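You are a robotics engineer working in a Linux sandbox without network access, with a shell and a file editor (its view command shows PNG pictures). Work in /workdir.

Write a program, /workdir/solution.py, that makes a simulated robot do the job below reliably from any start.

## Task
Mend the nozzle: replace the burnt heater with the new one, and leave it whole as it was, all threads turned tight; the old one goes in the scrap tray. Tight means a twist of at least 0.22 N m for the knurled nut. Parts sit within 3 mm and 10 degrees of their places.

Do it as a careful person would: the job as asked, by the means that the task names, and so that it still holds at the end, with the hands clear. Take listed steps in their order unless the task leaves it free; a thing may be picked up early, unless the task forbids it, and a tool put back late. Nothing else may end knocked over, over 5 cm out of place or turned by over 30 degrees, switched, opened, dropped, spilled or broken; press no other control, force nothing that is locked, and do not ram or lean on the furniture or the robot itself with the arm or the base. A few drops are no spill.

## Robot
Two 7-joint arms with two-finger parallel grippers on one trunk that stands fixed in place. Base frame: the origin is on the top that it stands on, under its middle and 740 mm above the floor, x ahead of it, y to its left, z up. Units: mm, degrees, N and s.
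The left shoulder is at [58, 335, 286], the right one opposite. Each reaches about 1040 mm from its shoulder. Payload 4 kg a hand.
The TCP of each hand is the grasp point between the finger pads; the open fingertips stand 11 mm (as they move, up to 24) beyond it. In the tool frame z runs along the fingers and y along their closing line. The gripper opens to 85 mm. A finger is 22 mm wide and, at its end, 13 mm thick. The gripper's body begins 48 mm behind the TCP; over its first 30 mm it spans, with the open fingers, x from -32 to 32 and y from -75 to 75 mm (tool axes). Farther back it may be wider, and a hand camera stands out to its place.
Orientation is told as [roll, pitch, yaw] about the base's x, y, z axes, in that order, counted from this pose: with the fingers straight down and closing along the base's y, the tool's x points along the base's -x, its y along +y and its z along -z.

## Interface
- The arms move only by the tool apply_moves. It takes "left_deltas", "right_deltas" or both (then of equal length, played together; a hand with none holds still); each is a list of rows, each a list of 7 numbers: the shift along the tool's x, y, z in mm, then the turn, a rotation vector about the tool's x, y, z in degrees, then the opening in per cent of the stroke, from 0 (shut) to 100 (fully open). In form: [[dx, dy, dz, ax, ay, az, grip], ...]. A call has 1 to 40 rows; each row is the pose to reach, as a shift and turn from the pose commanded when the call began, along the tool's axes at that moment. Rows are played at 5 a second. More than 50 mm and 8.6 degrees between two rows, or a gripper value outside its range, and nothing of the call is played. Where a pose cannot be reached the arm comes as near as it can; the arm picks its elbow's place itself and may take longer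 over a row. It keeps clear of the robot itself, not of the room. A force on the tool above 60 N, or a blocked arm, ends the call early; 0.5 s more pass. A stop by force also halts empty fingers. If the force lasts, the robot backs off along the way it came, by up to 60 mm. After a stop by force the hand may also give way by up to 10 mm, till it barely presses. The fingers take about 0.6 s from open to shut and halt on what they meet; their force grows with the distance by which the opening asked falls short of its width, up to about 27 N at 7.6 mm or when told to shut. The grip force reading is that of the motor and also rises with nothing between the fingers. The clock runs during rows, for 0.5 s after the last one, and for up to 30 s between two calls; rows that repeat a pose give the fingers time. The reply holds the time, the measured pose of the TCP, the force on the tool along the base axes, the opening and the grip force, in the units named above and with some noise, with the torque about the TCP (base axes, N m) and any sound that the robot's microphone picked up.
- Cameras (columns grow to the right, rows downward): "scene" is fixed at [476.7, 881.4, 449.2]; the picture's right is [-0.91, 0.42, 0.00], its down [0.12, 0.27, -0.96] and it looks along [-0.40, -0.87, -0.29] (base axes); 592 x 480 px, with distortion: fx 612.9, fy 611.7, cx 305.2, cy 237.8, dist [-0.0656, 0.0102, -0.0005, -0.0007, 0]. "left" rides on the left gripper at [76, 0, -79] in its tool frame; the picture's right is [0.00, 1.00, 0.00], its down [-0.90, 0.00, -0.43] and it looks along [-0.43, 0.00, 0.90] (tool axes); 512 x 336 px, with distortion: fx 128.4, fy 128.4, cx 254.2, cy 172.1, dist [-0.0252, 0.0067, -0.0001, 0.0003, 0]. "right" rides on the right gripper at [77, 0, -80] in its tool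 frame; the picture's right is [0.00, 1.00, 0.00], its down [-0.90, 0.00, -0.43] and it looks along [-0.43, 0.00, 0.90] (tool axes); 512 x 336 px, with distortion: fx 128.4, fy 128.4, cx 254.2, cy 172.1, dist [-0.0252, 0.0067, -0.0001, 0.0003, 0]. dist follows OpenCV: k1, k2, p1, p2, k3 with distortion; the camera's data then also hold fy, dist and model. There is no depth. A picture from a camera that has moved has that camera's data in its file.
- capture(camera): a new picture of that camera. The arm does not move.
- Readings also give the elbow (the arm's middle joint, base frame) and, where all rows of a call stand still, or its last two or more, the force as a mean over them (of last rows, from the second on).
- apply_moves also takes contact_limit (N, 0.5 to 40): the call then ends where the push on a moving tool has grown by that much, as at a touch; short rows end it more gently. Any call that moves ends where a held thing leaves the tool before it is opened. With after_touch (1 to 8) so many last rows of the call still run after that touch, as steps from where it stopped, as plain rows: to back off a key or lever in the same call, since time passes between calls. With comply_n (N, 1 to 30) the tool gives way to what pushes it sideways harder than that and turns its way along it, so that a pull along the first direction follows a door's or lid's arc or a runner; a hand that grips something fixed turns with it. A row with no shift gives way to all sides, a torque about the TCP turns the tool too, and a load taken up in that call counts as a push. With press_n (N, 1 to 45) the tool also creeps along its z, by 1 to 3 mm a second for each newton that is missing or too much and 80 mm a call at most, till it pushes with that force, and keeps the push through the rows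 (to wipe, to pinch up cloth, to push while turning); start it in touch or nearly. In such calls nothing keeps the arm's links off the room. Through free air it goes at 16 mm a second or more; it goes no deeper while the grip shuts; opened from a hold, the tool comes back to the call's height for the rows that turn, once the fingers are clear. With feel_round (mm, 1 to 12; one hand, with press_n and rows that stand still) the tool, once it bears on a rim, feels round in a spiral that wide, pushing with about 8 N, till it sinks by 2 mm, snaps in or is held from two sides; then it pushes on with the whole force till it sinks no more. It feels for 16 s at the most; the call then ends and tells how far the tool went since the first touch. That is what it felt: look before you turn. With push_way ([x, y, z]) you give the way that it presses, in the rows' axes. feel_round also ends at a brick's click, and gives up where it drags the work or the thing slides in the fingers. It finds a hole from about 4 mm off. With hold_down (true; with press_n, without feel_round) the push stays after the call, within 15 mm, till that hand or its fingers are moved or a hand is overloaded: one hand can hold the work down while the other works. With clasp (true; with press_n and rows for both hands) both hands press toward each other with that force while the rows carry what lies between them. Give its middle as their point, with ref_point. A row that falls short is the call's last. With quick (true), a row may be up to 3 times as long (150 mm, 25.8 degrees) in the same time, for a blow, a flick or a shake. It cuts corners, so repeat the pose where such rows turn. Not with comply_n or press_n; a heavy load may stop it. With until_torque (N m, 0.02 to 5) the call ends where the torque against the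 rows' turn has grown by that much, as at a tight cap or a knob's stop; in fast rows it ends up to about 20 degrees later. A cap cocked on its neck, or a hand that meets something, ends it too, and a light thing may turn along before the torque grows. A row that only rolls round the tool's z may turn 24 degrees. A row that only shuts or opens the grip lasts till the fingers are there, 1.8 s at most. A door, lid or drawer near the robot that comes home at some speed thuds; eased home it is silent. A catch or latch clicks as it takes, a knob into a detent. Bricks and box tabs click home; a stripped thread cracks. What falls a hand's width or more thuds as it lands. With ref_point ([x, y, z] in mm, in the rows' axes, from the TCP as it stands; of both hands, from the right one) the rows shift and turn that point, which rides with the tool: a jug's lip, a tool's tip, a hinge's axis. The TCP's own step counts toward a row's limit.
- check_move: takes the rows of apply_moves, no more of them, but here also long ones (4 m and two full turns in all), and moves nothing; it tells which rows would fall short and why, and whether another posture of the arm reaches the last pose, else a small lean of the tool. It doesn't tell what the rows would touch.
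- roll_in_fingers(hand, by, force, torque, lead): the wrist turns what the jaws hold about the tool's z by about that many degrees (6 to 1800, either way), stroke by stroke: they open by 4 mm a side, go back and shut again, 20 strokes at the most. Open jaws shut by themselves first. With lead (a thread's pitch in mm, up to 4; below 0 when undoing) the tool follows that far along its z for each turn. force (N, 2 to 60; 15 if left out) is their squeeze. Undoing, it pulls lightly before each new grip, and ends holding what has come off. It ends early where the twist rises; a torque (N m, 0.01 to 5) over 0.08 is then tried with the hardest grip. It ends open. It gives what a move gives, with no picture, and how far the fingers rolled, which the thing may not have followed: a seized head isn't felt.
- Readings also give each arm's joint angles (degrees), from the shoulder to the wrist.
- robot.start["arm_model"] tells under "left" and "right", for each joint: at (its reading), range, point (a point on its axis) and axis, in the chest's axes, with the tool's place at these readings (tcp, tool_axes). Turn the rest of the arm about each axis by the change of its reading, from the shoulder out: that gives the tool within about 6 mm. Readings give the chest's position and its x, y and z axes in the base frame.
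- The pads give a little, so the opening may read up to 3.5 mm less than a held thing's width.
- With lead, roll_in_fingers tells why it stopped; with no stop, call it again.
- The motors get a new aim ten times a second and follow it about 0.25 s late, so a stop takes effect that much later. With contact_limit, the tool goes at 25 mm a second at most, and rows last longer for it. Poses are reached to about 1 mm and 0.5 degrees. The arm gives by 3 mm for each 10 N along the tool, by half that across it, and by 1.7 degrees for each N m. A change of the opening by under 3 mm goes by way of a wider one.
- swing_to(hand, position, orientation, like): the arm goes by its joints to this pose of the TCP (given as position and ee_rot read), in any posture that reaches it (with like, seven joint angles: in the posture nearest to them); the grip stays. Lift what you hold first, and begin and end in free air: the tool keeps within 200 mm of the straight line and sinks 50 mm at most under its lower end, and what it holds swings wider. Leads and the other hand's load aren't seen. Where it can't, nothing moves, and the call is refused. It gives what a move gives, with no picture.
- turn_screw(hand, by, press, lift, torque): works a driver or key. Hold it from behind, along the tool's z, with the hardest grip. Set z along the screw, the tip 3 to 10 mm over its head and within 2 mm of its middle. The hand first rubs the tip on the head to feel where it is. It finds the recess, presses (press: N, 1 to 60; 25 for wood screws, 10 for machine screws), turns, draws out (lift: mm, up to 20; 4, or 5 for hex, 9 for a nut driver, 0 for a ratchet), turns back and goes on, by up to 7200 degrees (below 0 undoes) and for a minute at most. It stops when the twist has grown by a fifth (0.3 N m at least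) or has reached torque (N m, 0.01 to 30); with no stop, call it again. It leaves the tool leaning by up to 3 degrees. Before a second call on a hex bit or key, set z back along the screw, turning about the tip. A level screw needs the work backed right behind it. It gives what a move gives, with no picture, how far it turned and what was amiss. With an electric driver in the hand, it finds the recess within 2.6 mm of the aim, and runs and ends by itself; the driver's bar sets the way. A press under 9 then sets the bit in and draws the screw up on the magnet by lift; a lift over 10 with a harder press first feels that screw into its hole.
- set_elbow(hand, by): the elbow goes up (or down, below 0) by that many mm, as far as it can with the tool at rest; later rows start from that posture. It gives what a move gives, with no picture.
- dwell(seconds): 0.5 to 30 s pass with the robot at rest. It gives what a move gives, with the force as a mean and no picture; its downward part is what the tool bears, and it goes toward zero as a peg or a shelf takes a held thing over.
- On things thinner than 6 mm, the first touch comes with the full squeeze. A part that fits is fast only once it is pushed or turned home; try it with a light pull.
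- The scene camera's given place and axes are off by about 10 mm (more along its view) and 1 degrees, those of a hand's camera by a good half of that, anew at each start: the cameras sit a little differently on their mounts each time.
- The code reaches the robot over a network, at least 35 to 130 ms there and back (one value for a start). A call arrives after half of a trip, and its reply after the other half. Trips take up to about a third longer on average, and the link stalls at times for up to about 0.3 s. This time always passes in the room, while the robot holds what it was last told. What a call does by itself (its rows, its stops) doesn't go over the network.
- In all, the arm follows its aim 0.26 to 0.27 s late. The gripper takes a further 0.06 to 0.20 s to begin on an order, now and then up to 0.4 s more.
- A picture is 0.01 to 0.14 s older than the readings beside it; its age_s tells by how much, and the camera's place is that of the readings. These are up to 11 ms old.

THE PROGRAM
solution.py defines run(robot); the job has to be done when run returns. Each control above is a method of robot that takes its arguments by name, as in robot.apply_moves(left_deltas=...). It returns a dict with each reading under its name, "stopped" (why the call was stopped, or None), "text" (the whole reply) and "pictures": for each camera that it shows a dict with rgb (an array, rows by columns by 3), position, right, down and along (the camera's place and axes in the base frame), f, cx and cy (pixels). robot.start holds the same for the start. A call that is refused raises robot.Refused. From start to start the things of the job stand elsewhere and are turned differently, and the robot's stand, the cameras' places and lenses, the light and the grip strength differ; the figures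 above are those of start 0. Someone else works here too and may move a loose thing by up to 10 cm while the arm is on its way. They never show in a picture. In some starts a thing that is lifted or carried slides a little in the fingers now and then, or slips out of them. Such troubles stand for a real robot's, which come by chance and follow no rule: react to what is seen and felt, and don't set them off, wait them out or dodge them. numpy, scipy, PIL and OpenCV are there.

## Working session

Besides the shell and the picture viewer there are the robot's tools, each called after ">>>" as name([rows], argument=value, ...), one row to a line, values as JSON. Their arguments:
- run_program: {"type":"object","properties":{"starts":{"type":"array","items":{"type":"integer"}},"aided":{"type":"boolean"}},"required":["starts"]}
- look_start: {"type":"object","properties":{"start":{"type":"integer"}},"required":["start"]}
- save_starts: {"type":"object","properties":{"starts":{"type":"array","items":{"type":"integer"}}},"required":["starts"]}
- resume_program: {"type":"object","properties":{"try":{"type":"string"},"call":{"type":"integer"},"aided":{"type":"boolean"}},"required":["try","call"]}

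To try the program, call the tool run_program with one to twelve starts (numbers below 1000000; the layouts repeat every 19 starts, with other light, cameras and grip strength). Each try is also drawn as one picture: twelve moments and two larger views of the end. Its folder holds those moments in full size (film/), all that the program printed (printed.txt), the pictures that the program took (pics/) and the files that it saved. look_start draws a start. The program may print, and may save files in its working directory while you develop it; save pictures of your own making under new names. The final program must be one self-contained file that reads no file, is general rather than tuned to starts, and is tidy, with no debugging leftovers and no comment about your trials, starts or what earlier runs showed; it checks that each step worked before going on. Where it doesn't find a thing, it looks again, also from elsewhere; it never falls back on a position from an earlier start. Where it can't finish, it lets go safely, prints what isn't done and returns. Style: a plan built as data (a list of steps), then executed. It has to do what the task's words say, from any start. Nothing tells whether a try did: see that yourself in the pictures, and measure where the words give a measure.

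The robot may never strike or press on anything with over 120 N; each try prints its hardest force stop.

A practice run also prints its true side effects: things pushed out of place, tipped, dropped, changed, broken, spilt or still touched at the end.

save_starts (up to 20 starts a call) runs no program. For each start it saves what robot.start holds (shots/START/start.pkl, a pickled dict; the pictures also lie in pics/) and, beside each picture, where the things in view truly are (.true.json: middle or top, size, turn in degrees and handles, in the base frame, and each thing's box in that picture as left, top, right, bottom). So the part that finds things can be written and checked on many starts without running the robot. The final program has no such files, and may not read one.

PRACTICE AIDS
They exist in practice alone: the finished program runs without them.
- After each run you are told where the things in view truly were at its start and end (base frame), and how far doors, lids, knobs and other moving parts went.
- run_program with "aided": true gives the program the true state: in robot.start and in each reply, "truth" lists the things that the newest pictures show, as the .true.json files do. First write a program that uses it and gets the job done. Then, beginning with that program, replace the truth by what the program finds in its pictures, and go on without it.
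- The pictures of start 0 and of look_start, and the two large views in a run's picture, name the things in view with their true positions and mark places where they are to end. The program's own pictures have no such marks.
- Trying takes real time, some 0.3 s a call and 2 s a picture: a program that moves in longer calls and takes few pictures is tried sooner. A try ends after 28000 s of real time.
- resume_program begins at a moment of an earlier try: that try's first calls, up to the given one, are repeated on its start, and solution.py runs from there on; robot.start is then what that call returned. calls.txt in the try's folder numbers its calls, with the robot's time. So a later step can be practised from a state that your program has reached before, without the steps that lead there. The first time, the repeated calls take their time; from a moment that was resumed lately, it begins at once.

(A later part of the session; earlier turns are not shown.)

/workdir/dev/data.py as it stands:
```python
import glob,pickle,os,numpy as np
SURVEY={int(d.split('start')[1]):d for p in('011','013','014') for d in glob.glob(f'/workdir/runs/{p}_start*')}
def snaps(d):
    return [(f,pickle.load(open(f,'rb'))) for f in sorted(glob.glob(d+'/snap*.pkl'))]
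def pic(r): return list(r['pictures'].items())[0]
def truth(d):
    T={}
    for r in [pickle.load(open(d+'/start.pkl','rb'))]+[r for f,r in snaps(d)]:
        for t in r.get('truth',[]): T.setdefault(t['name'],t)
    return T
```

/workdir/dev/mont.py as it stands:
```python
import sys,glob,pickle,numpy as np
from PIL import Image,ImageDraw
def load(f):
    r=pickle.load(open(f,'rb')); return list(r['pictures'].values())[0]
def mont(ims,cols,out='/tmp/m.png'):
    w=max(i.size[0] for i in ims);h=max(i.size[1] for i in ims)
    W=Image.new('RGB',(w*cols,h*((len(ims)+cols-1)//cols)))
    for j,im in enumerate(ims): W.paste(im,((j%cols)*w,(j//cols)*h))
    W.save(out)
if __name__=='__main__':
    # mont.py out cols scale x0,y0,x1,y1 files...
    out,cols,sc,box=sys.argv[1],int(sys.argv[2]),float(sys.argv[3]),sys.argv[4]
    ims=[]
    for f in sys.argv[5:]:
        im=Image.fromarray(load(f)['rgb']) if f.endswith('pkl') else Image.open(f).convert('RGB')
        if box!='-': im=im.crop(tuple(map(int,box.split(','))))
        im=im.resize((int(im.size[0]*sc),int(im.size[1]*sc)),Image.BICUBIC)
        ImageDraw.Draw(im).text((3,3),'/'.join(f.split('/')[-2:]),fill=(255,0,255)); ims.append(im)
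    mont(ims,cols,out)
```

```bash
cd /workdir && cat dev/vlib.py dev/gd.py dev/fake.py dev/p1.py; grep -n "feel_fork\|Trouble" -B12 runs/029_start200/log.txt | sed -n 1,200p | cut -c1-250 | tail -90
```

```text
import sys,time; sys.path.insert(0,'/workdir/dev')
from data import *
from mont import mont
from PIL import Image,ImageDraw
import os
for n in('a_geom','b_vision','c_things','d_arm','e_plan','f_eyes','g_job'):
    if os.path.exists(f'/workdir/src/{n}.py'): exec(compile(open(f'/workdir/src/{n}.py').read(),n,'exec'))
np.set_printoptions(suppress=True,precision=2,linewidth=200)
def tool_of(rd,n):
    P=at(*rd[n+'_position']); P[:3,:3]=Rotation.from_euler('xyz',rd[n+'_ee_rot'],degrees=True).as_matrix(); return P@FINGERS_DOWN
def fingers(tool,w):
    tip=fingertip(w); out=[block(tool,(-32,-70,-80),(32,70,-48))]
    for s in(0,180): out+=[block(tool@spin('z',s),(-13,w/2-1,tip-45),(13,w/2+15,tip+2)),block(tool@spin('z',s),(-21,w/2+3,-60),(21,w/2+35,tip-36))]
    return out
def mkview(r,mount=np.eye(4)):
    n,p=pic(r); rd=r['readings']; bl=[]
    if n!='scene': bl=fingers(tool_of(rd,n),rd[n+'_grip_width'])
    v=View(n,p,mount,bl); v.r=r; return v
def draw(M,pose,view,solids=[],half=45,sc=4,text=''):
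    model=M.prisms; frame=view.frame; solids=solids+placed(M.hiding,pose)+MAST
    T=np.linalg.inv(frame)@pose; u,v,_=view.pixels(carry(T@model[-1].pose,[(0,0,model[-1].height/2)])); 
    u2,v2,_=view.pixels(carry(T@model[0].pose,[(0,0,model[0].height/2)])); x0,y0=int((u[0]+u2[0])/2-half),int((v[0]+v2[0])/2-half)
    im=Image.fromarray(view.picture['rgb']).crop((x0,y0,x0+2*half,y0+2*half)).resize((2*half*sc,)*2,Image.BICUBIC); d=ImageDraw.Draw(im)
    for pr in model:
        Tc=T@pr.pose; e=place_of(np.linalg.inv(Tc))[None]; P,o,k=edges(pr,e); ok=k[0]>0
        if solids: ok&=in_sight(place_of(frame),carry(pose@pr.pose,P[0]),solids+view.blockers)
        u,v,_=view.pixels(carry(Tc,P[0]))
        for a,b,kk in zip(u[ok],v[ok],k[0][ok]):
            a,b=(a+.5-x0)*sc,(b+.5-y0)*sc; d.ellipse([a-1.2,b-1.2,a+1.2,b+1.2],fill=(0,255,0) if kk==1 else (0,255,255))
    d.text((2,2),text,fill=(255,0,255)); return im
def true_post(T):
    n=T['knurled nut']; return at(*n['centre'][:2],0,n['yaw']-90)
def tagview(r):
    n,p=pic(r); rd=r['readings']; t=r['tag']; bl=[]
    for a,y in(('left',335),('right',-335)):
        T=tool_of(rd,a); bl+=arm_solids(np.array([58,y,286.]),np.array(rd[a+'_elbow']),T)+(finger_solids if a==n else hand_solids)(T,rd[a+'_grip_width'])
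    v=View(n,p,t['mounts'].get(n,np.eye(4)),bl); v.r=r; return v
TN={'nut':'knurled nut','ring':'clamp ring','guard':'heat guard','burnt heater':'burnt heater','new heater':'heater','scrap tray':'scrap tray','leaflet':'leaflet','nozzle':'knurled nut'}
def tpose(t,th): return at(*t['centre'],t['yaw']-90)@at(-11.5*(th.key=='plug'),0,-th.height/2)
def crop_at(v,p,half=40,size=300,text=''):
    u,w,_=v.pixels(carry(np.linalg.inv(v.frame),[p])); x0,y0=int(u[0]-half),int(w[0]-half)
    im=Image.fromarray(v.picture['rgb']).crop((x0,y0,x0+2*half,y0+2*half)).resize((size,size),Image.BICUBIC); ImageDraw.Draw(im).text((2,2),text,fill=(255,0,255)); return im
def job_at(d,r):
    class R: start=pickle.load(open(d+'/start.pkl','rb'))
    if 'arm_model' not in R.start: R.start=dict(pickle.load(open('/workdir/runs/019_start1/start.pkl','rb')),**R.start)
    J=Job(R)
    for n,v in r['tag']['things'].items(): p=J.bench.things[n]; p.place,p.pose=v[:2]; p.lost=p.pose is None or v[2] is True; p.tumbled=len(v)>3 and v[3]
    return J
# dataset of guard views: true rating vs best false rating, for model variants
from vlib import *
import itertools
def cases(name='guard'):
    for d in sorted(glob.glob('/workdir/runs/02[34679]_start*')+glob.glob('/workdir/runs/03*_start*')):
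        for f in sorted(glob.glob(d+'/snap*.pkl')):
            r=pickle.load(open(f,'rb')); cam=pic(r)[0]
            t=[t for t in r['truth'] if t['name']==TN[name]]
            if not t or cam not in r['tag']['mounts'] or t[0]['centre'][2]>40 or r['tag']['things'][name][0]=='hand': continue
            v=tagview(r); J=job_at(d,r); g=J.bench.things[name]; P=tpose(t[0],g)
            if norm(place_of(v.frame-P))>420: continue
            yield f,v,J,g,P
if __name__=='__main__':
    def variants(g):
        R,rim=25.8,58.8
        return dict(now=g.model,
          plain=Model([round_prism(R,0,rim,''),round_prism(21.8,rim,rim,'dark',20)],[]),
          rim=Model([round_prism(R,0,rim,''),round_prism(21.8,rim,rim,'dark',28),round_prism(R,rim,rim,'white',28)],[]),
          rim2=Model([round_prism(R,0,rim,'steel'),round_prism(21.8,rim,rim,'dark',28),round_prism(R,rim,rim,'white',28)],[]),
          only=Model([round_prism(21.8,rim,rim,'dark',28),round_prism(R,rim,rim,'white',28)],[]))
    rows=[]
    rng=np.random.default_rng(0)
    for f,v,J,g,P in cases():
        sol=J.bench.solids(g); row=[]
        off=rng.uniform(-150,150,(1500,2)); off=off[norm(off)>20]; Q=at(*(place_of(P)[:2]+off).T); Q=Q[distance_to(sol,place_of(Q)+(0,0,20))>20]
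        w=match(g.model,P[None],v,sol,1.5,0.5)[1,0]
        if w<25: continue
        for k,m in variants(g).items():
            Pf,_=fit(m,P,[v],sol,(2,2,0,0,0,0),P); tr=rating(m,Pf,[v],sol)
            tot=match(m,Q,v,[],2.5,0.5)[0]; best=0
            for q in Q[np.argsort(-tot)[:6]]:
                q,_=fit(m,q,[v],sol,(4,4,0,0,0,0),q)
                if norm(place_of(q-P))>12: best=max(best,rating(m,q,[v],sol))
            row+=[tr,best,norm(place_of(Pf-P))]
        rows.append(row); print(f[14:],'%.0f %.0f'%(norm(place_of(v.frame-P)),w),np.array(row),flush=True)
    rows=np.array(rows); print(np.percentile(rows,[0,5,25,50,75,95,100],axis=0))
# kinematic stand-in for the robot, with true poses for eyes: checks the job's logic and planning offline
exec(open('/workdir/dev/vlib.py').read())
TN={'scrap tray':'scrap tray','leaflet':'leaflet','nozzle':'knurled nut','new heater':'heater'}
def true_pose(T,n):
    t=T[TN[n]]
    if n=='scrap tray': return at(*t.get('top',t.get('centre'))[:2],0,t['yaw'])
    if n=='leaflet': return at(*t['centre'][:2],0,t['yaw'])@at(0,-96.5,0)
    return at(*t['centre'][:2],0,t['yaw']-90)@at(-11.5*(n=='new heater'))
class R:
    Refused=KeyError
def setup(s,verbose=False):
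    d=SURVEY[s]; T=truth(d); r=R(); r.start=pickle.load(open(d+'/start.pkl','rb')); J=Job(r); J.rows=0; J.T=T
    Arm.pose=property(lambda a:a.aim); Arm.width=property(lambda a:a.opening); Arm.grips=lambda a,p:True; Arm.can_follow=lambda *a:True
    def play(a,poses,openings=None,**k):
        a.rows(poses,0); a.aim=poses[-1]; J.rows+=len(poses)+2.5
        if openings is not None: a.opening=float(np.ravel(openings)[-1]) or 41.
        if 'until_torque' in k and J.undone<50: a.aim=poses[0]; return 'stop'
        if k.get('contact_limit')==5 and J.undone<1440: return 'stop'
    Arm.play=play; Arm.reading=lambda a,w,f=READING:np.array([0,0,999.]) if w=='elbow' else np.ones(7) if w=='joint angles' else f(a,w)
    for a in J.arms: a.aim=a.rest_pose()
    E=J.eyes
    class V: pass
    def look(c):
        v=V(); a=[a for a in J.arms if a.name==c][0]; v.frame=a.aim@CAMERA; E.views.append(v)
        if verbose and len(E.views)>1: print('  look',c,tool_numbers(a.aim))
    E.look=look
    def locate(th,around,insist): th.pose=true_pose(T,th.name) if th.pose is None else th.pose; th.lost=False
    E.locate=locate; E.confirm=lambda th:True; E.check_hold=lambda a:None; E.with_plug=lambda *a:None
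    E.measure_nozzle=lambda c:E.mounts.update({c:0})
    def lower(a,g): a.aim=g@np.linalg.inv(a.hold); J.rows+=25; return 0
    J.lower=lower; J.feel_fork=lambda *a:None
    def td(a,g): a.aim=g; J.rows+=20; return 0
    Arm.touch_down=td
    put=J.put
    def put2(m):
        if verbose or m.score<6 or m.arm is not J.bench.worker: print('  ',m.arm.part.name,m.place,m.arm.name,'%.0f'%m.score,tool_numbers(m.arm.aim),tool_numbers(m.goal@m.grip))
        put(m)
    J.put=put2
    return J,r
np.set_printoptions(precision=0)
POSE=Arm.pose; READING=Arm.reading
if __name__=='__main__':
  for s in (map(int,sys.argv[1:]) if sys.argv[1:] else sorted(SURVEY)):
    Arm.pose=POSE; J,r=setup(s,len(sys.argv)>1); t=time.time()
    for title,step,*args in PLAN[1:]:
        if not attempt(J,step,args,4): print('FAIL',title); break
    print(s,J.bench.worker.name,J.bench.work_yaws[[0,-1]],J.bench.centre[:2],'rows',J.rows,'%.0fs'%(time.time()-t),flush=True)
def lay(J,p):
    B=J.bench; a=B.worker; best=None
    grip0=tool_pose(0,0,p.height-13,0,-30)@at(z=8-fingertip(2*p.radius))
    m=B.margins(a,p,at(*place_of(p.pose),YAWS)@grip0,p.pose,p.place)
    if p.key=='plug': m=np.where(np.abs(np.abs(wrap(YAWS-yaw_of(p.pose)))-90)<50,m,-1)
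    y=YAWS[np.argmax(m)]; grip=at(yaw=y-yaw_of(p.pose))@grip0
    if m.max()<1: log('no grip',p.name); return
    J.pick(p,Move(0,a,grip,None,'bench'))
    for spot,cost in B.spots(p,'bench'):
        goals=spot@at(yaw=YAWS)@at(z=p.radius)@spin('y',90)@at(z=-p.height/2)@at(yaw=yaw_of(p.pose)-y)
        m=B.margins(a,p,goals@grip,spot,'bench'); gap=distance_to(B.solids(p),place_of(spot)+(0,0,10))
        sc=min(m.max(),20)+min(gap,90)/3
        if best is None or sc>best[0]: best=(sc,goals[np.argmax(m)])
    goal=best[1]; J.travel(a,raised(goal,70)@grip); J.lower(a,goal); a.let_go(p.clear_opening,raised(a.aim,70)); p.pose,p.lost,p.tumbled,p.place=goal,True,True,'bench'; J.eyes.look_afresh(a.name)
def prelude(J):
    B=J.bench; J.eyes.look_afresh(B.worker.name); J.seek('new heater'); p=B.things['guard']
    for k in range(4):
        try:
            if p.lost: J.seek('guard')
            if p.fallen: break
            lay(J,p)
        except Trouble as e:
            print('T %s'%e); J.recover()
164-   #125 apply r t318/598 p[82.0 102.6 167.6] r[-0.1 -0.1 -25.5] F[0.3 0.5 -1.9] T0.00 w40.2 q[67 29 -28 100 16 55 52]  
165-   #126 apply r t319/600 p[81.3 101.1 168.0] r[-0.1 -0.1 -25.5] F[0.7 -0.2 -1.8] T-0.03 w40.2 q[67 29 -28 101 16 55 52]  
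166-   #127 apply r t322/606 p[80.3 100.5 118.6] r[-0.3 -0.1 -25.5] F[-2.2 -1.7 -0.7] T-0.04 w40.2 q[69 33 -26 104 19 47 50] STOP 12: touch 
167-lower new heater above 10.0 6.2s
168-   #128 apply r t323/608 p[80.4 100.4 120.5] r[-0.2 -0.1 -25.5] F[-1.4 -2.3 -1.9] T-0.02 w40.2 q[69 33 -27 104 19 48 50]  
169-   #129 apply r t324/609 p[80.5 100.1 121.6] r[-0.1 0.2 -21.9] F[-4.3 -2.1 -2.7] T-0.03 w40.2 q[68 33 -28 104 20 48 53]  
170-   #130 apply r t326/612 p[80.7 100.0 111.9] r[-0.2 0.1 -21.8] F[-2.6 -3.0 -0.8] T-0.01 w40.2 q[68 34 -27 105 20 46 52] STOP 7: touch 
171-lower new heater above 3.3 3.1s
172-   #131 apply r t326/614 p[80.8 99.9 112.0] r[-0.3 0.2 -21.7] F[-4.7 -3.4 -1.8] T-0.01 w40.2 q[68 34 -27 105 20 46 52]  
173-   #132 apply r t329/619 p[82.1 99.7 112.7] r[-0.5 0.0 -13.8] F[-1.0 -0.1 -1.3] T0.00 w39.5 q[67 34 -30 104 22 47 59] STOP 11: the torque grew by the amount asked 
174-   #133 apply r t330/621 p[80.8 99.6 114.4] r[0.5 0.0 -20.9] F[1.1 1.7 -2.3] T0.66 w40.1 q[68 33 -28 106 21 46 52]  
175-   #134 apply r t334/627 p[81.0 99.5 114.3] r[0.2 0.1 -34.6] F[0.0 1.3 -1.0] T0.32 w40.8 q[70 33 -24 105 18 46 42]  
176:== Trouble: the plug of the heater is not in the fork.
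177-   #135 apply r t336/633 p[80.1 99.1 222.4] r[0.1 0.1 -35.1] F[0.9 -0.7 -1.4] T0.00 w40.8 q[67 24 -28 96 12 63 46]  
178-move_from_hand right bench score 8 put [-62.2 268.   58.6 -25.4  -0. ] 0.1s
179-   #136 check (row 15: the arm would meet the other arm; short by 16.0 mm and 1.0 de
180-   #137 check (row 13: the arm would meet the other arm; short by 18.0 mm and 2.0 de
181-   #138 check (row 18: the arm would meet the other arm; short by 28.0 mm and 1.0 de
182-   #139 check (row 13: the arm would meet the other arm; short by 8.0 mm and 3.0 deg
183-   #140 check (row 14: the arm would meet the other arm; short by 12.0 mm and 1.0 de
184-   #141 check (row 16: the arm would meet the other arm; short by 17.0 mm and 5.0 de
185:== Trouble: the right arm did not get there: there is no clear way.
186-   #142 apply r t338/641 p[80.1 99.2 222.5] r[0.1 0.1 -35.1] F[0.9 0.1 -1.0] T-0.01 w40.8 q[67 24 -28 96 12 63 46]  
187-move_from_hand right bench score 8 put [-62.1 268.2  58.6   4.6  -0. ] 0.2s
188-   #143 check (row 14: the arm would meet the other arm; short by 9.0 mm and 0.0 deg
189-   #144 check (row 13: the arm would meet the other arm; short by 9.0 mm and 0.0 deg
190-   #145 check (row 17: the arm would meet the other arm; short by 26.0 mm and 1.0 de
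191-   #146 check (row 10: the arm would meet the other arm; short by 29.0 mm and 1.0 de
192-   #147 check (row 13: the arm would meet the other arm; short by 14.0 mm and 3.0 de
193-   #148 check (row 11: the arm would meet the other arm; short by 10.0 mm and 1.0 de
194:== Trouble: the right arm did not get there: there is no clear way.
195-   #149 apply r t340/649 p[81.0 98.9 223.3] r[0.1 0.1 -35.1] F[0.4 -0.2 -1.4] T0.00 w40.8 q[67 24 -28 96 12 63 46]  
196-move_from_hand right bench score 7 put [-62.2 268.5  58.6  34.6  -0. ] 0.1s
197-   #150 check (row 13: the arm would meet the other arm; short by 26.0 mm and 4.0 de
198-   #151 check (row 11: the arm would meet the other arm; short by 6.0 mm and 2.0 deg
199-   #152 check (row 13: the arm would meet the other arm; short by 9.0 mm and 1.0 deg
200-   #153 check (row 12: the arm would meet the other arm; short by 18.0 mm and 4.0 de
201-   #154 check (row 14: the arm would meet the other arm; short by 11.0 mm and 1.0 de
202-   #155 check (row 19: the arm would meet the other arm; short by 28.0 mm and 1.0 de
203:== Trouble: the right arm did not get there: there is no clear way.
204-move_from_hand right bench score 107 put [-62.7 267.7  58.6 -95.4  -0. ] 0.1s
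205-   #156 check (row 8: the arm would meet the other arm; short by 6.0 mm and 1.0 degr
206-   #157 check (row 15: the arm would meet the other arm; short by 7.0 mm and 3.0 deg
207-   #158 check (row 10: the arm would meet the other arm; short by 6.0 mm and 2.0 deg
208-   #159 check (row 12: the arm would meet the other arm; short by 21.0 mm and 8.0 de
209-   #160 check (row 13: the arm would meet the other arm; short by 8.0 mm and 4.0 deg
210-   #161 check (row 11: the arm would meet the other arm; short by 7.0 mm and 1.0 deg
211:== Trouble: the right arm did not get there: there is no clear way.
212-move_from_hand right bench score 7 put [-62.4 268.7  58.6  64.6  -0. ] 0.1s
213-   #162 check (row 14: the arm would meet the other arm; short by 8.0 mm and 2.0 deg
214-   #163 check (row 15: the arm would meet the other arm; short by 9.0 mm and 4.0 deg
215-   #164 check (row 14: the arm would meet the other arm; short by 8.0 mm and 2.0 deg
216-   #165 check (row 15: the arm would meet the other arm; short by 10.0 mm and 3.0 de
217-   #166 check (row 15: the arm would meet the other arm; short by 14.0 mm and 3.0 de
218-   #167 check (row 23: the arm would meet the other arm; short by 26.0 mm and 2.0 de
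219:== Trouble: the right arm did not get there: there is no clear way.
220-move_from_hand right bench score 6 put [-63.2 268.3  58.6 164.6  -0. ] 0.1s
221-   #168 check (row 21: the arm would meet the other arm; short by 13.0 mm and 3.0 de
222-   #169 check (row 22: the arm would meet the other arm; short by 11.0 mm and 2.0 de
223-   #170 check (row 21: the arm would meet the other arm; short by 22.0 mm and 6.0 de
224-   #171 check (row 23: the arm would meet the other arm; short by 8.0 mm and 2.0 deg
225-   #172 check (row 21: the arm would meet the other arm; short by 14.0 mm and 7.0 de
226-   #173 check (row 24: the arm would meet the other arm; short by 3.0 mm and 0.0 deg
227:== Trouble: the right arm did not get there: there is no clear way.
--
281-lower new heater above 7.4 2.9s
282-   #215 apply r t418/779 p[80.0 99.0 118.6] r[0.3 0.3 46.8] F[-3.5 -0.7 -2.5] T-0.02 w39.5 q[61 36 -38 105 28 49 114]  
283-   #216 apply r t419/780 p[80.9 100.0 118.9] r[0.1 0.0 63.7] F[-0.1 0.2 0.5] T-0.29 w40.8 q[59 37 -43 104 32 51 128]  
284-   #217 apply r t420/782 p[80.2 99.9 113.1] r[0.1 0.0 63.9] F[-1.1 0.8 0.6] T0.03 w40.8 q[59 38 -42 105 32 50 127] STOP 5: touch 
285-lower new heater above 4.2 2.0s
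286-   #218 apply r t421/783 p[80.5 99.8 114.8] r[0.2 0.1 63.9] F[0.3 0.7 -1.7] T0.02 w40.8 q[59 38 -42 105 32 50 127]  
287-   #219 apply r t422/785 p[80.5 99.8 114.5] r[0.1 0.1 64.3] F[-0.2 0.2 -1.0] T-0.03 w40.8 q[59 38 -42 105 32 50 128] STOP 3: the torque grew by the amount asked 
288-   #220 apply r t423/786 p[80.4 99.8 115.1] r[0.2 0.1 64.3] F[0.6 0.5 -1.3] T-0.03 w40.8 q[59 38 -43 104 32 51 128]  
289-   #221 apply r t425/788 p[80.4 100.3 115.4] r[0.3 -0.1 59.7] F[-0.1 0.6 -0.3] T0.01 w40.8 q[59 37 -42 105 31 50 124] STOP 8: the torque grew by the amount asked 
290-   #222 apply r t426/789 p[80.6 99.7 115.9] r[0.0 0.0 63.9] F[-2.2 0.6 -1.5] T-0.19 w40.8 q[59 38 -43 104 32 51 127]  
291-   #223 apply r t427/790 p[80.7 99.9 113.1] r[0.1 0.1 62.2] F[-1.1 0.4 0.7] T-0.02 w40.8 q[59 38 -42 105 32 50 126] STOP 4: touch 
292-lower new heater above 4.2 1.5s
293:feel_fork ok 7.8s
```

```bash
cd /workdir && for d in runs/029_start2*; do echo $d; grep -B11 -E "^feel_fork" $d/log.txt | grep -v "^check_hold" | sed -E 's/q\[[^]]*\]//; s/t[0-9]+\/[0-9]+//; s/the torque grew by the amount asked/TQ/' | cut -c1-130; done | head -190
```

```text
runs/029_start200
   #215 apply r  p[80.0 99.0 118.6] r[0.3 0.3 46.8] F[-3.5 -0.7 -2.5] T-0.02 w39.5   
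   #216 apply r  p[80.9 100.0 118.9] r[0.1 0.0 63.7] F[-0.1 0.2 0.5] T-0.29 w40.8   
   #217 apply r  p[80.2 99.9 113.1] r[0.1 0.0 63.9] F[-1.1 0.8 0.6] T0.03 w40.8  STOP 5: touch 
lower new heater above 4.2 2.0s
   #218 apply r  p[80.5 99.8 114.8] r[0.2 0.1 63.9] F[0.3 0.7 -1.7] T0.02 w40.8   
   #219 apply r  p[80.5 99.8 114.5] r[0.1 0.1 64.3] F[-0.2 0.2 -1.0] T-0.03 w40.8  STOP 3: TQ 
   #220 apply r  p[80.4 99.8 115.1] r[0.2 0.1 64.3] F[0.6 0.5 -1.3] T-0.03 w40.8   
   #221 apply r  p[80.4 100.3 115.4] r[0.3 -0.1 59.7] F[-0.1 0.6 -0.3] T0.01 w40.8  STOP 8: TQ 
   #222 apply r  p[80.6 99.7 115.9] r[0.0 0.0 63.9] F[-2.2 0.6 -1.5] T-0.19 w40.8   
   #223 apply r  p[80.7 99.9 113.1] r[0.1 0.1 62.2] F[-1.1 0.4 0.7] T-0.02 w40.8  STOP 4: touch 
lower new heater above 4.2 1.5s
feel_fork ok 7.8s
runs/029_start201
   #130 apply l  p[120.3 -100.2 222.3] r[0.0 0.0 -161.5] F[-0.2 -0.07 -1.36] T-0.02 w39.8   
   #131 apply l  p[120.5 -100.2 108.5] r[0.0 0.0 -161.5] F[-0.3 -0.7 -0.6] T0.01 w39.8  STOP 28: touch 
lower new heater above -0.1 11.0s
   #132 apply l  p[120.4 -99.5 110.9] r[0.0 0.0 -161.5] F[0.0 0.3 -1.3] T0.03 w39.8   
   #133 apply l  p[120.2 -99.4 110.0] r[-0.1 0.0 -158.3] F[-0.5 0.3 1.3] T-0.24 w39.8  STOP 6: TQ 
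   #134 apply l  p[120.5 -99.9 110.5] r[-0.1 0.0 -161.1] F[-0.3 -0.4 -1.7] T0.01 w39.8   
   #135 apply l  p[120.5 -100.1 110.5] r[0.1 0.0 -164.7] F[0.1 0.5 -0.2] T-0.01 w39.8  STOP 6: TQ 
   #136 apply l  p[120.5 -99.7 110.9] r[0.0 0.0 -161.2] F[-0.7 0.8 -0.9] T-0.05 w39.8   
   #137 apply l  p[120.3 -99.9 108.6] r[0.0 0.0 -161.2] F[0.8 0.6 0.4] T-0.05 w39.8  STOP 4: touch 
lower new heater above 0.0 2.1s
feel_fork ok 12.6s
runs/029_start202
   #114 apply r  p[79.7 150.2 222.8] r[0.1 -0.1 137.6] F[-0.27 0.2 -1.43] T0.01 w40.0   
   #115 apply r  p[79.4 150.0 109.2] r[0.1 -0.1 137.6] F[-0.6 0.3 0.6] T0.00 w40.0  STOP 29: touch 
lower new heater above 0.1 9.4s
   #116 apply r  p[79.3 150.3 110.7] r[0.1 -0.1 137.6] F[-0.4 0.3 -1.0] T0.01 w40.0   
   #117 apply r  p[79.5 150.0 111.0] r[0.1 0.0 139.3] F[0.0 -0.6 -0.3] T-0.11 w40.0  STOP 5: TQ 
   #118 apply r  p[79.4 150.1 111.1] r[0.1 -0.1 137.6] F[-0.2 0.9 -1.0] T0.03 w40.0   
   #119 apply r  p[79.6 150.2 111.0] r[-0.2 -0.2 133.7] F[-0.6 0.8 -1.3] T0.01 w39.6  STOP 7: TQ 
   #120 apply r  p[79.9 150.1 111.8] r[0.1 -0.1 137.0] F[-1.7 -1.3 -0.5] T-0.04 w39.6   
   #121 apply r  p[80.1 150.4 109.2] r[0.1 -0.1 136.4] F[-0.3 -0.6 -1.0] T0.02 w39.6  STOP 4: touch 
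lower new heater above 0.1 2.3s
feel_fork ok 12.6s
runs/029_start203
   #208 apply r  p[130.0 200.1 120.5] r[-0.2 0.2 -2.4] F[-0.5 0.9 -0.9] T0.01 w40.5   
   #209 apply r  p[129.8 200.4 121.2] r[0.0 0.1 -9.5] F[-0.3 -1.6 -2.2] T-0.02 w40.5   
   #210 apply r  p[129.9 200.0 108.9] r[0.0 0.1 -9.4] F[-0.8 -0.2 1.6] T0.01 w40.5  STOP 9: touch 
lower new heater above -0.1 3.1s
   #211 apply r  p[129.7 199.9 110.1] r[0.0 0.1 -9.5] F[0.6 0.0 -1.3] T-0.02 w40.5   
   #212 apply r  p[129.9 199.8 110.6] r[-0.2 0.1 -6.7] F[0.8 -1.0 -2.0] T-0.02 w40.5  STOP 6: TQ 
   #213 apply r  p[130.2 199.6 110.5] r[-0.2 0.2 -9.3] F[0.0 -0.2 -2.3] T0.02 w40.5   
   #214 apply r  p[130.5 200.1 110.9] r[0.0 0.2 -12.1] F[0.0 -0.1 -0.7] T-0.01 w39.9  STOP 6: TQ 
   #215 apply r  p[130.4 199.8 110.9] r[-0.1 0.2 -9.5] F[0.0 -1.3 -0.5] T-0.02 w39.9   
   #216 apply r  p[130.0 200.1 108.9] r[-0.1 0.2 -9.5] F[0.2 0.0 0.9] T-0.04 w39.9  STOP 5: touch 
lower new heater above -0.1 2.4s
feel_fork ok 11.7s
runs/029_start204
   #203 apply l  p[170.6 -248.1 121.9] r[0.6 -0.1 -113.7] F[-0.6 0.5 -1.3] T-0.03 w39.6   
   #204 apply l  p[171.3 -248.6 123.7] r[0.5 0.3 -134.4] F[0.1 -0.6 -1.2] T-0.01 w39.6   
   #205 apply l  p[170.8 -248.6 110.1] r[0.4 0.2 -134.5] F[0.2 1.0 -0.7] T0.00 w39.6  STOP 10: touch 
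lower new heater above 0.5 3.7s
   #206 apply l  p[171.0 -248.1 111.4] r[0.4 0.3 -134.5] F[0.3 0.0 -0.9] T0.02 w39.6   
   #207 apply l  p[170.8 -248.4 111.8] r[0.2 0.5 -131.4] F[-0.4 1.0 -0.8] T-0.03 w39.6  STOP 6: TQ 
   #208 apply l  p[170.9 -248.6 111.8] r[-0.1 0.1 -134.5] F[2.8 3.4 -1.0] T0.00 w39.6   
   #209 apply l  p[170.9 -248.8 111.2] r[0.1 0.2 -136.2] F[1.4 1.1 -1.6] T-0.01 w39.6  STOP 5: TQ 
   #210 apply l  p[171.1 -248.9 112.0] r[0.1 0.3 -134.6] F[3.0 1.3 -2.3] T-0.02 w39.6   
   #211 apply l  p[171.4 -249.3 109.9] r[-0.1 0.1 -133.7] F[0.9 2.0 0.0] T0.04 w39.6  STOP 5: touch 
lower new heater above 0.3 2.3s
feel_fork ok 11.0s
runs/029_start205
   #128 apply l  p[120.2 -100.1 120.9] r[0.0 0.4 148.9] F[3.0 -4.2 -1.8] T0.05 w39.7   {'head pan tilt': [0.8 71.8]}
   #129 apply l  p[120.2 -100.1 121.7] r[-0.2 0.3 135.1] F[2.4 -2.5 -1.8] T0.01 w39.7   {'head pan tilt': [0.8 71.8]}
   #130 apply l  p[120.8 -100.1 109.0] r[-0.1 0.1 135.2] F[-0.1 -0.6 -0.5] T0.01 w39.7  STOP 8: touch {'head pan tilt': [0.8 71.8]
lower new heater above 0.2 4.6s
   #131 apply l  p[120.5 -100.0 110.1] r[-0.1 0.2 135.2] F[2.0 -2.6 -1.8] T-0.01 w39.7   {'head pan tilt': [0.8 71.8]}
   #132 apply l  p[120.4 -100.1 110.4] r[0.0 0.2 138.1] F[2.3 -0.5 -1.3] T-0.03 w39.7  STOP 7: TQ {'head pan tilt': [0.8 71.8]}
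   #133 apply l  p[120.8 -100.2 111.1] r[0.3 0.2 135.1] F[2.5 -1.4 -2.3] T-0.02 w39.7   {'head pan tilt': [0.8 71.8]}
   #134 apply l  p[120.3 -100.7 111.5] r[0.2 0.3 134.0] F[-0.6 -0.9 -1.2] T-0.04 w39.7  STOP 4: TQ {'head pan tilt': [0.8 71.8]}
   #135 apply l  p[120.4 -100.3 112.0] r[0.0 0.2 134.7] F[-0.7 -2.0 -0.1] T0.05 w39.7   {'head pan tilt': [0.8 71.8]}
   #136 apply l  p[120.5 -100.0 108.9] r[-0.2 0.1 135.7] F[1.2 -0.6 0.3] T0.01 w39.7  STOP 4: touch {'head pan tilt': [0.8 71.8]}
lower new heater above 0.1 2.4s
feel_fork ok 14.1s
runs/029_start206
   #111 apply r  p[30.0 100.1 224.2] r[0.0 0.0 -93.3] F[0.01 -0.03 -1.29] T-0.03 w40.6   
   #112 apply r  p[30.2 101.4 112.8] r[-0.1 0.0 -93.4] F[-1.9 -0.1 -3.5] T-0.06 w40.6  STOP 27: touch 
lower new heater above 3.1 10.1s
   #113 apply r  p[30.5 101.2 116.2] r[-0.2 -0.1 -93.4] F[-2.2 -1.3 -2.7] T-0.04 w40.6   
   #114 apply r  p[30.5 101.3 116.2] r[-0.3 0.0 -93.2] F[-0.1 -0.4 -0.9] T0.00 w40.6  STOP 4: TQ 
   #115 apply r  p[30.3 100.9 115.9] r[-0.2 0.2 -93.2] F[-0.5 1.9 -1.5] T0.01 w40.6   
   #116 apply r  p[29.8 100.3 113.7] r[0.1 0.2 -97.6] F[0.4 1.3 -1.2] T0.02 w40.6  STOP 7: TQ 
   #117 apply r  p[29.8 100.6 115.7] r[0.1 0.0 -93.6] F[1.3 -0.5 -2.1] T-0.10 w40.6   
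   #118 apply r  p[29.7 101.5 110.0] r[0.1 0.0 -95.4] F[0.5 -0.9 -0.2] T-0.01 w40.6  STOP 6: touch 
lower new heater above 0.3 2.6s
feel_fork ok 12.7s
runs/029_start207
   #114 apply l  p[119.6 -99.8 222.1] r[0.2 -0.1 115.9] F[-1.2 -0.2 -0.8] T-0.01 w40.9   
   #115 apply l  p[120.4 -99.8 108.2] r[0.2 -0.1 116.0] F[-0.9 -1.0 0.4] T-0.01 w40.9  STOP 28: touch 
lower new heater above -0.0 9.9s
   #116 apply l  p[120.4 -99.8 110.6] r[0.2 -0.1 116.0] F[-0.4 -0.4 -1.4] T-0.02 w40.9   
   #117 apply l  p[120.4 -99.8 110.5] r[0.2 -0.1 116.5] F[-0.2 -1.0 -0.7] T-0.20 w40.9  STOP 4: TQ 
   #118 apply l  p[120.3 -99.8 110.5] r[0.1 0.0 116.4] F[2.6 -2.3 -0.4] T-0.06 w40.9   
   #119 apply l  p[120.0 -99.5 109.6] r[0.2 -0.1 111.8] F[1.5 -0.6 -2.1] T0.01 w40.8  STOP 9: TQ 
   #120 apply l  p[120.0 -99.7 110.2] r[0.0 -0.2 114.9] F[2.2 1.2 -1.6] T-0.52 w40.8   
   #121 apply l  p[119.7 -99.7 108.0] r[0.3 0.2 113.8] F[-1.3 0.5 -0.2] T0.01 w40.8  STOP 5: touch 
lower new heater above -0.2 3.0s
feel_fork ok 16.5s
runs/029_start208
   #124 apply l  p[229.6 -249.1 122.1] r[0.1 0.0 144.2] F[-1.1 -0.2 -1.6] T-0.01 w39.9   
   #125 apply l  p[230.5 -249.7 122.3] r[0.3 -0.1 137.2] F[-1.3 -0.1 -1.0] T-0.01 w39.9   
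   #126 apply l  p[230.5 -249.8 109.9] r[0.3 -0.1 137.2] F[0.0 -0.6 0.0] T-0.03 w39.9  STOP 9: touch 
lower new heater above -0.2 4.5s
   #127 apply l  p[229.6 -250.2 111.9] r[0.2 0.0 137.2] F[-1.1 -0.5 -0.6] T-0.01 w39.9   
   #128 apply l  p[229.8 -250.2 111.3] r[0.1 0.0 138.4] F[-0.1 -0.8 -1.6] T-0.01 w39.9  STOP 4: TQ 
   #129 apply l  p[230.1 -250.1 112.4] r[0.1 0.0 137.4] F[-0.7 -0.1 -1.6] T-0.01 w39.9   
   #130 apply l  p[229.9 -249.6 111.8] r[0.0 0.0 133.3] F[0.1 -0.2 -1.7] T-0.01 w39.9  STOP 7: TQ 
   #131 apply l  p[230.2 -250.1 112.2] r[0.1 0.1 137.5] F[0.4 -1.8 -0.8] T-0.07 w39.9   
   #132 apply l  p[230.1 -249.2 110.1] r[0.1 -0.1 135.9] F[0.3 -1.0 0.1] T0.00 w39.9  STOP 5: touch 
lower new heater above 0.0 3.4s
feel_fork ok 15.9s
runs/029_start209
   #117 apply r  p[81.3 100.6 223.1] r[0.0 -0.2 18.2] F[0.08 -0.12 -1.34] T0.00 w40.3   
   #118 apply r  p[79.7 100.2 109.2] r[0.1 -0.1 18.2] F[-3.4 -2.0 0.6] T-0.04 w40.3  STOP 28: touch 
lower new heater above 0.1 9.4s
   #119 apply r  p[79.8 100.1 109.6] r[0.1 -0.1 18.3] F[-2.1 -0.9 -2.9] T0.01 w40.3   
   #120 apply r  p[80.2 99.9 110.0] r[-0.1 0.2 22.4] F[-1.2 0.2 -1.3] T-0.04 w40.3  STOP 7: TQ 
   #121 apply r  p[80.0 100.0 111.1] r[0.1 -0.1 18.6] F[-1.7 0.0 -3.1] T0.12 w40.3   
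   #122 apply r  p[81.2 100.7 111.6] r[0.1 -0.2 12.9] F[-0.4 0.4 -2.5] T0.18 w39.7  STOP 9: TQ 
   #123 apply r  p[81.3 99.9 111.7] r[-0.1 -0.1 17.9] F[0.4 -2.6 -0.1] T-0.25 w39.7   
   #124 apply r  p[80.9 100.2 109.4] r[-0.1 0.0 17.5] F[-0.3 -1.1 1.2] T-0.05 w39.7  STOP 5: touch 
lower new heater above 0.3 3.3s
feel_fork ok 16.5s
runs/029_start210
   #157 apply l  p[169.8 -150.4 225.0] r[-0.2 0.1 120.8] F[0.36 -0.15 -1.2] T-0.04 w40.6   
   #158 apply l  p[170.6 -150.2 110.4] r[-0.2 0.1 120.8] F[-0.6 0.2 0.0] T-0.01 w40.6  STOP 28: touch 
lower new heater above 0.2 8.5s
   #159 apply l  p[170.6 -149.8 112.3] r[-0.2 0.1 120.8] F[-0.6 0.4 -0.9] T-0.02 w40.6   
   #160 apply l  p[170.2 -149.4 112.4] r[-0.2 -0.1 124.7] F[-0.9 -0.2 -0.1] T-0.07 w40.6  STOP 7: TQ 
   #161 apply l  p[169.6 -150.1 112.1] r[-0.2 -0.1 121.2] F[-0.6 0.4 -1.4] T-0.02 w40.6   
   #162 apply l  p[170.3 -150.5 112.7] r[0.2 -0.1 119.6] F[0.1 0.3 -1.7] T-0.02 w40.6  STOP 5: TQ 
   #163 apply l  p[170.2 -149.5 113.0] r[0.3 0.1 121.0] F[0.4 -1.4 -2.0] T0.06 w40.6   
   #164 apply l  p[170.0 -149.3 110.4] r[0.2 0.0 122.2] F[-0.5 -0.2 -0.5] T0.01 w40.6  STOP 5: touch 
lower new heater above 0.2 1.9s
feel_fork ok 10.1s
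runs/029_start211
   #198 apply l  p[171.7 -250.2 122.0] r[0.1 0.1 173.2] F[1.0 1.0 -1.4] T-0.01 w40.0   
   #199 apply l  p[172.2 -250.0 121.9] r[0.2 0.1 -169.2] F[1.0 1.2 -0.6] T-0.02 w40.0   
   #200 apply l  p[172.3 -250.1 109.5] r[0.3 0.1 -169.3] F[0.5 0.1 0.2] T0.00 w40.0  STOP 9: touch 
lower new heater above 0.1 3.1s
   #201 apply l  p[172.2 -250.0 111.8] r[0.2 0.1 -169.3] F[0.0 0.7 -0.7] T-0.02 w40.0   
   #202 apply l  p[171.4 -249.7 111.2] r[-0.3 0.2 -164.1] F[0.2 1.3 -0.9] T-0.02 w39.4  STOP 8: TQ 
   #203 apply l  p[171.9 -249.9 111.9] r[0.4 -0.2 -168.5] F[1.3 -1.2 -2.6] T0.34 w39.4   
   #204 apply l  p[171.8 -250.1 111.7] r[0.3 -0.1 -168.6] F[2.3 0.8 -1.1] T0.13 w39.4  STOP 3: TQ 
   #205 apply l  p[171.9 -250.2 111.6] r[0.2 -0.2 -168.7] F[1.5 1.0 -0.9] T0.23 w39.4   
   #206 apply l  p[171.7 -249.8 109.8] r[0.2 -0.1 -166.2] F[0.8 0.3 -0.4] T-0.01 w39.4  STOP 5: touch 
lower new heater above 0.4 2.3s
feel_fork ok 9.3s
```

```bash
cd /workdir && sed -n 228,282p runs/029_start200/log.txt | sed -E 's/q\[[^]]*\]//; s/the torque grew by the amount asked/TQ/' | cut -c1-200; for d in runs/029_start2* runs/027* runs/026*; do echo -n "$d: "; grep -E "^lower" $d/log.txt | awk '{printf "%s:%s ", substr($2,1,3), $(NF-1)}'; echo; done
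```

```text
move_from_hand right bench score 5 put [ 57.5 220.1  58.6  44.6  -0. ] 0.1s
   #175 apply r t347/678 p[57.2 219.3 129.8] r[0.2 -0.1 44.7] F[-0.5 0.8 -1.1] T0.00 w40.4   
   #176 snap024_right
check_hold new heater at [ 56.8 219.1  71.2] err [0.4 0.5 0.2] yaw -11.9 tilt 0.2/1 change [-0.  0.  0.  0.  0.  0.] [0.49, 0.5] 1.4s
   #177 apply r t348/680 p[57.3 219.2 130.3] r[0.2 0.0 44.7] F[0.21 -0.06 -1.23] T-0.01 w40.4   
   #178 apply r t353/686 p[57.1 219.9 59.3] r[0.2 0.0 44.7] F[-0.5 -0.1 0.2] T-0.01 w40.4  STOP 20: touch 
lower new heater above 0.7 5.9s
   #179 apply r t355/689 p[57.1 219.0 128.6] r[0.2 0.0 44.7] F[0.2 0.3 -0.3] T-0.02 w62.8   
   #180 snap025_right
with_plug False new heater at [ 56.1 218.4   0. ] err [-0.3 -1.2  0. ] yaw -37.0 tilt 0.0/0 0.3s
locate new heater lost bench glimpse=[ 56.1 218.4  24.4] [0.54, 0.54, 0.33] 2.6s
   #182 apply r t367/703 p[106.4 208.9 110.9] r[-0.2 -29.9 170.0] F[0.4 -0.3 0.2] T0.02 w65.0   
   #183 snap026_right
with_plug True new heater at [ 56.6 218.6   0. ] err [ 0.2 -1.   0. ] yaw -6.1 tilt 0.0/0 0.6s
locate new heater at [ 56.6 218.6   0. ] err [ 0.2 -1.   0. ] yaw -6.1 tilt 0.0/0 bench glimpse=[ 56.6 218.6  24.4] [0.6, 0.6, 0.28] 4.7s
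next_move right post score 5 put [ 80.7  99.6 109.   53.8   0. ] 0.0s
   #185 apply r t374/715 p[56.3 218.4 129.6] r[-0.2 0.2 129.9] F[-0.7 1.4 0.2] T-0.01 w62.5   
   #186 snap027_right
confirm True new heater at [ 56.7 218.1   0. ] err [ 0.3 -1.5  0. ] yaw -6.1 tilt 0.0/0 moved [ 0.1 -0.5  0. ] [0.54] 0.2s
   #187 apply r t375/718 p[56.5 218.4 129.6] r[-0.1 0.1 129.9] F[1.2 -0.1 0.1] T-0.04 w62.5   
   #188 apply r t379/721 p[56.8 217.3 58.0] r[-0.1 0.2 129.9] F[1.3 0.2 0.5] T-0.01 w62.5   
   #189 apply r t381/723 p[56.0 217.6 58.9] r[-0.1 0.1 129.9] F[-0.1 -0.09 0.39] T0.04 w39.5   
   #190 apply r t383/726 p[57.4 216.7 129.8] r[-0.1 0.1 129.9] F[0.4 -1.0 -1.2] T0.02 w39.5   
   #192 apply r t391/740 p[80.6 98.7 223.1] r[-0.1 0.1 53.7] F[0.2 -0.4 -1.9] T0.01 w39.5   
   #193 apply r t392/741 p[80.9 98.8 223.1] r[0.0 0.1 53.6] F[0.09 0.39 -1.58] T0.00 w39.5   
   #194 snap028_right
check_hold new heater at [ 80.8  98.7 164.2] err [-0.8 -0.7  4.2] yaw -8.5 tilt 0.1/3 change [-0.  0.  0.  0. -0. -0.] [0.61, 0.66] 1.9s
   #195 apply r t393/744 p[80.9 98.8 223.2] r[0.0 0.1 53.6] F[-0.12 0.34 -1.13] T0.04 w39.5   
   #196 apply r t398/750 p[80.2 99.5 143.5] r[0.2 0.1 53.6] F[-2.9 0.4 -0.7] T-0.01 w39.5  STOP 18: touch 
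lower new heater above 34.6 6.0s
   #197 apply r t398/751 p[80.5 99.5 147.5] r[0.2 0.0 53.6] F[-1.8 1.3 -2.1] T-0.01 w39.5   
   #198 apply r t399/752 p[80.6 99.6 147.4] r[0.3 0.2 53.7] F[-4.4 -0.9 -0.8] T-0.01 w39.5   
   #199 apply r t400/754 p[80.4 99.1 139.5] r[0.4 0.3 53.7] F[-4.3 0.7 -2.4] T0.00 w39.5  STOP 4: touch 
lower new heater above 30.6 1.6s
   #200 apply r t401/755 p[80.6 98.9 142.5] r[0.6 0.2 53.8] F[-4.4 1.1 -1.7] T0.02 w39.5   
   #201 apply r t402/756 p[80.5 99.3 142.6] r[0.3 0.4 53.8] F[-3.2 -1.7 -0.3] T0.02 w39.5   
   #202 apply r t404/759 p[79.7 99.1 123.1] r[0.2 0.2 53.8] F[-2.5 -1.0 -1.5] T0.02 w39.5  STOP 7: touch 
lower new heater above 14.2 3.3s
   #203 apply r t405/761 p[79.8 99.1 125.2] r[0.2 0.4 53.8] F[-3.2 -2.4 -2.2] T0.01 w39.5   
   #204 apply r t406/762 p[79.9 99.0 125.7] r[0.0 0.3 57.2] F[-3.7 -1.2 -1.3] T0.01 w39.5   
   #205 apply r t407/764 p[79.9 99.1 122.7] r[-0.1 0.2 57.1] F[-1.8 0.0 0.7] T-0.02 w39.5  STOP 3: touch 
lower new heater above 13.8 1.9s
   #206 apply r t408/765 p[79.5 99.2 125.0] r[-0.1 0.0 57.2] F[-2.1 -1.2 -1.3] T-0.01 w39.5   
   #207 apply r t409/766 p[79.7 98.8 125.4] r[0.1 0.3 50.3] F[-2.4 -2.3 -1.5] T0.04 w39.5   
   #208 apply r t410/768 p[79.7 99.3 123.2] r[0.1 0.3 50.3] F[-3.1 -1.4 0.4] T-0.04 w39.5  STOP 3: touch 
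lower new heater above 14.3 1.4s
   #209 apply r t411/769 p[79.7 99.5 125.1] r[0.1 0.3 50.3] F[-3.1 -1.7 -1.2] T-0.05 w39.5   
   #210 apply r t412/770 p[80.0 99.3 125.4] r[0.3 0.2 61.0] F[-2.7 0.1 -0.8] T0.01 w39.5   
   #211 apply r t413/772 p[79.9 99.4 122.3] r[0.1 0.2 60.9] F[-1.8 -1.2 -0.9] T0.00 w39.5  STOP 3: touch 
lower new heater above 13.4 1.3s
   #212 apply r t414/773 p[80.0 98.7 124.8] r[0.2 0.2 61.0] F[-2.7 -0.3 -0.7] T-0.01 w39.5   
   #213 apply r t415/775 p[80.0 99.0 125.6] r[0.3 0.3 46.7] F[-1.9 -1.0 -2.6] T0.00 w39.5   
   #214 apply r t417/778 p[80.1 98.9 116.3] r[0.4 0.2 46.8] F[-2.5 -0.9 -0.5] T-0.02 w39.5  STOP 6: touch 
lower new heater above 7.4 2.9s
   #215 apply r t418/779 p[80.0 99.0 118.6] r[0.3 0.3 46.8] F[-3.5 -0.7 -2.5] T-0.02 w39.5   
runs/029_start200: nut:0.6 rin:0.0 gua:0.1 bur:-0.2 new:55.4 new:56.8 new:56.1 new:10.0 new:3.3 new:0.7 new:34.6 new:30.6 new:14.2 new:13.8 new:14.3 new:13.4 new:7.4 new:4.2 new:4.2 gua:0.0 rin:3.4 nut:-0.0 
runs/029_start201: nut:-0.1 rin:0.3 gua:0.0 bur:0.2 new:-0.1 new:0.0 gua:-0.2 rin:-0.0 nut:-0.5 
runs/029_start202: nut:0.3 rin:-0.3 gua:0.0 bur:-0.0 new:0.1 new:0.1 gua:0.2 rin:0.0 nut:-0.2 
runs/029_start203: rin:-0.2 gua:-0.2 bur:0.3 new:0.2 new:0.1 new:7.8 new:8.9 new:-0.1 new:-0.1 gua:0.2 rin:-0.2 nut:0.2 
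runs/029_start204: nut:0.1 rin:0.1 gua:-0.2 bur:0.2 new:0.2 new:10.1 new:10.4 new:10.3 new:10.2 new:9.2 new:10.2 new:0.5 new:0.3 gua:2.8 rin:24.8 rin:24.4 rin:23.3 rin:-0.2 nut:8.8 nut:-0.0 
runs/029_start205: nut:0.1 rin:-0.1 gua:0.0 bur:-0.0 new:10.3 new:10.1 new:9.3 new:10.0 new:0.2 new:0.1 
runs/029_start206: nut:0.0 rin:-0.3 gua:1.6 bur:0.4 new:3.1 new:0.3 gua:-0.4 gua:0.1 gua:-0.4 rin:-0.0 nut:9.8 nut:9.9 nut:9.7 nut:9.7 nut:9.7 nut:9.8 nut:9.6 nut:9.3 nut:9.5 nut:-0.1 
runs/029_start207: nut:-1.4 rin:0.2 gua:-0.1 bur:0.0 new:-0.0 new:-0.2 gua:0.1 rin:-0.0 nut:-0.0 nut:9.9 nut:9.8 nut:9.7 nut:9.5 nut:9.2 nut:10.0 nut:9.6 nut:9.2 nut:9.7 nut:10.1 nut:9.6 nut:9.4 nut:9.4 nut:9.5 nut:8.9 nut:9.0 nut:9.7 nut:9.9 nut:8.8 nut:-0.8 nut:9.9 nut:-0.0 
runs/029_start208: nut:0.3 rin:-0.1 gua:-0.0 bur:2.9 new:9.4 new:9.7 new:-0.2 new:0.0 gua:2.0 rin:-0.1 nut:0.3 
runs/029_start209: nut:0.9 rin:0.1 gua:0.2 bur:0.1 new:0.1 new:0.3 gua:0.1 rin:0.2 nut:-0.3 
runs/029_start210: nut:0.1 rin:-0.2 gua:0.1 bur:0.5 new:1.2 new:0.2 new:0.2 gua:0.1 rin:-0.4 nut:12.5 nut:12.5 nut:12.1 nut:12.6 nut:12.6 nut:2.7 
runs/029_start211: nut:0.0 rin:0.2 gua:-0.1 bur:-0.1 new:-0.1 new:55.9 new:55.8 new:56.7 new:10.7 new:9.9 new:10.0 new:10.1 new:9.9 new:0.1 new:0.4 gua:-0.1 rin:23.9 rin:0.0 nut:-0.2 
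runs/027_start21: nut:1.5 rin:0.6 gua:0.1 bur:-0.1 new:-0.1 new:0.1 new:0.1 gua:-0.1 rin:24.8 rin:23.6 rin:-0.1 nut:-0.2 
runs/027_start30: nut:0.1 rin:0.2 gua:-1.7 bur:0.0 new:0.2 new:55.9 new:8.4 new:0.0 new:-0.2 gua:-0.3 gua:50.1 gua:0.1 rin:0.0 nut:9.7 nut:9.5 nut:9.4 nut:-0.0 
runs/027_start33: nut:0.3 rin:-0.0 gua:0.1 bur:0.0 new:-0.2 new:-0.1 new:1.3 new:0.4 new:0.1 new:0.2 gua:0.3 rin:0.1 nut:10.2 nut:9.8 nut:9.9 nut:9.9 nut:10.1 nut:-0.1 
runs/027_start46: nut:0.3 rin:0.1 gua:-0.0 bur:-0.2 new:-0.1 new:56.2 new:55.2 new:55.2 new:56.6 new:56.8 new:56.9 new:0.3 new:-0.2 gua:0.1 rin:-0.2 nut:-0.1 
runs/026_start1: nut:0.3 rin:-0.0 gua:-0.0 bur:0.0 new:0.5 new:0.0 gua:0.0 rin:-0.1 nut:9.7 nut:-0.1 
runs/026_start27: nut:0.2 rin:-0.2 gua:1.5 bur:-0.0 new:-0.0 new:0.3 new:0.1 gua:0.0 rin:-0.0 nut:0.3 
runs/026_start33: nut:-0.6 rin:0.0 gua:0.0 bur:0.1 new:2.8 new:0.0 new:0.0 new:0.2 new:0.3 gua:-0.1 gua:0.1 gua:0.2 
runs/026_start37: nut:1.4 rin:-0.0 gua:-0.0 bur:2.5 new:9.7 new:0.4 new:0.0 gua:1.2 rin:-0.1 nut:0.1 
```

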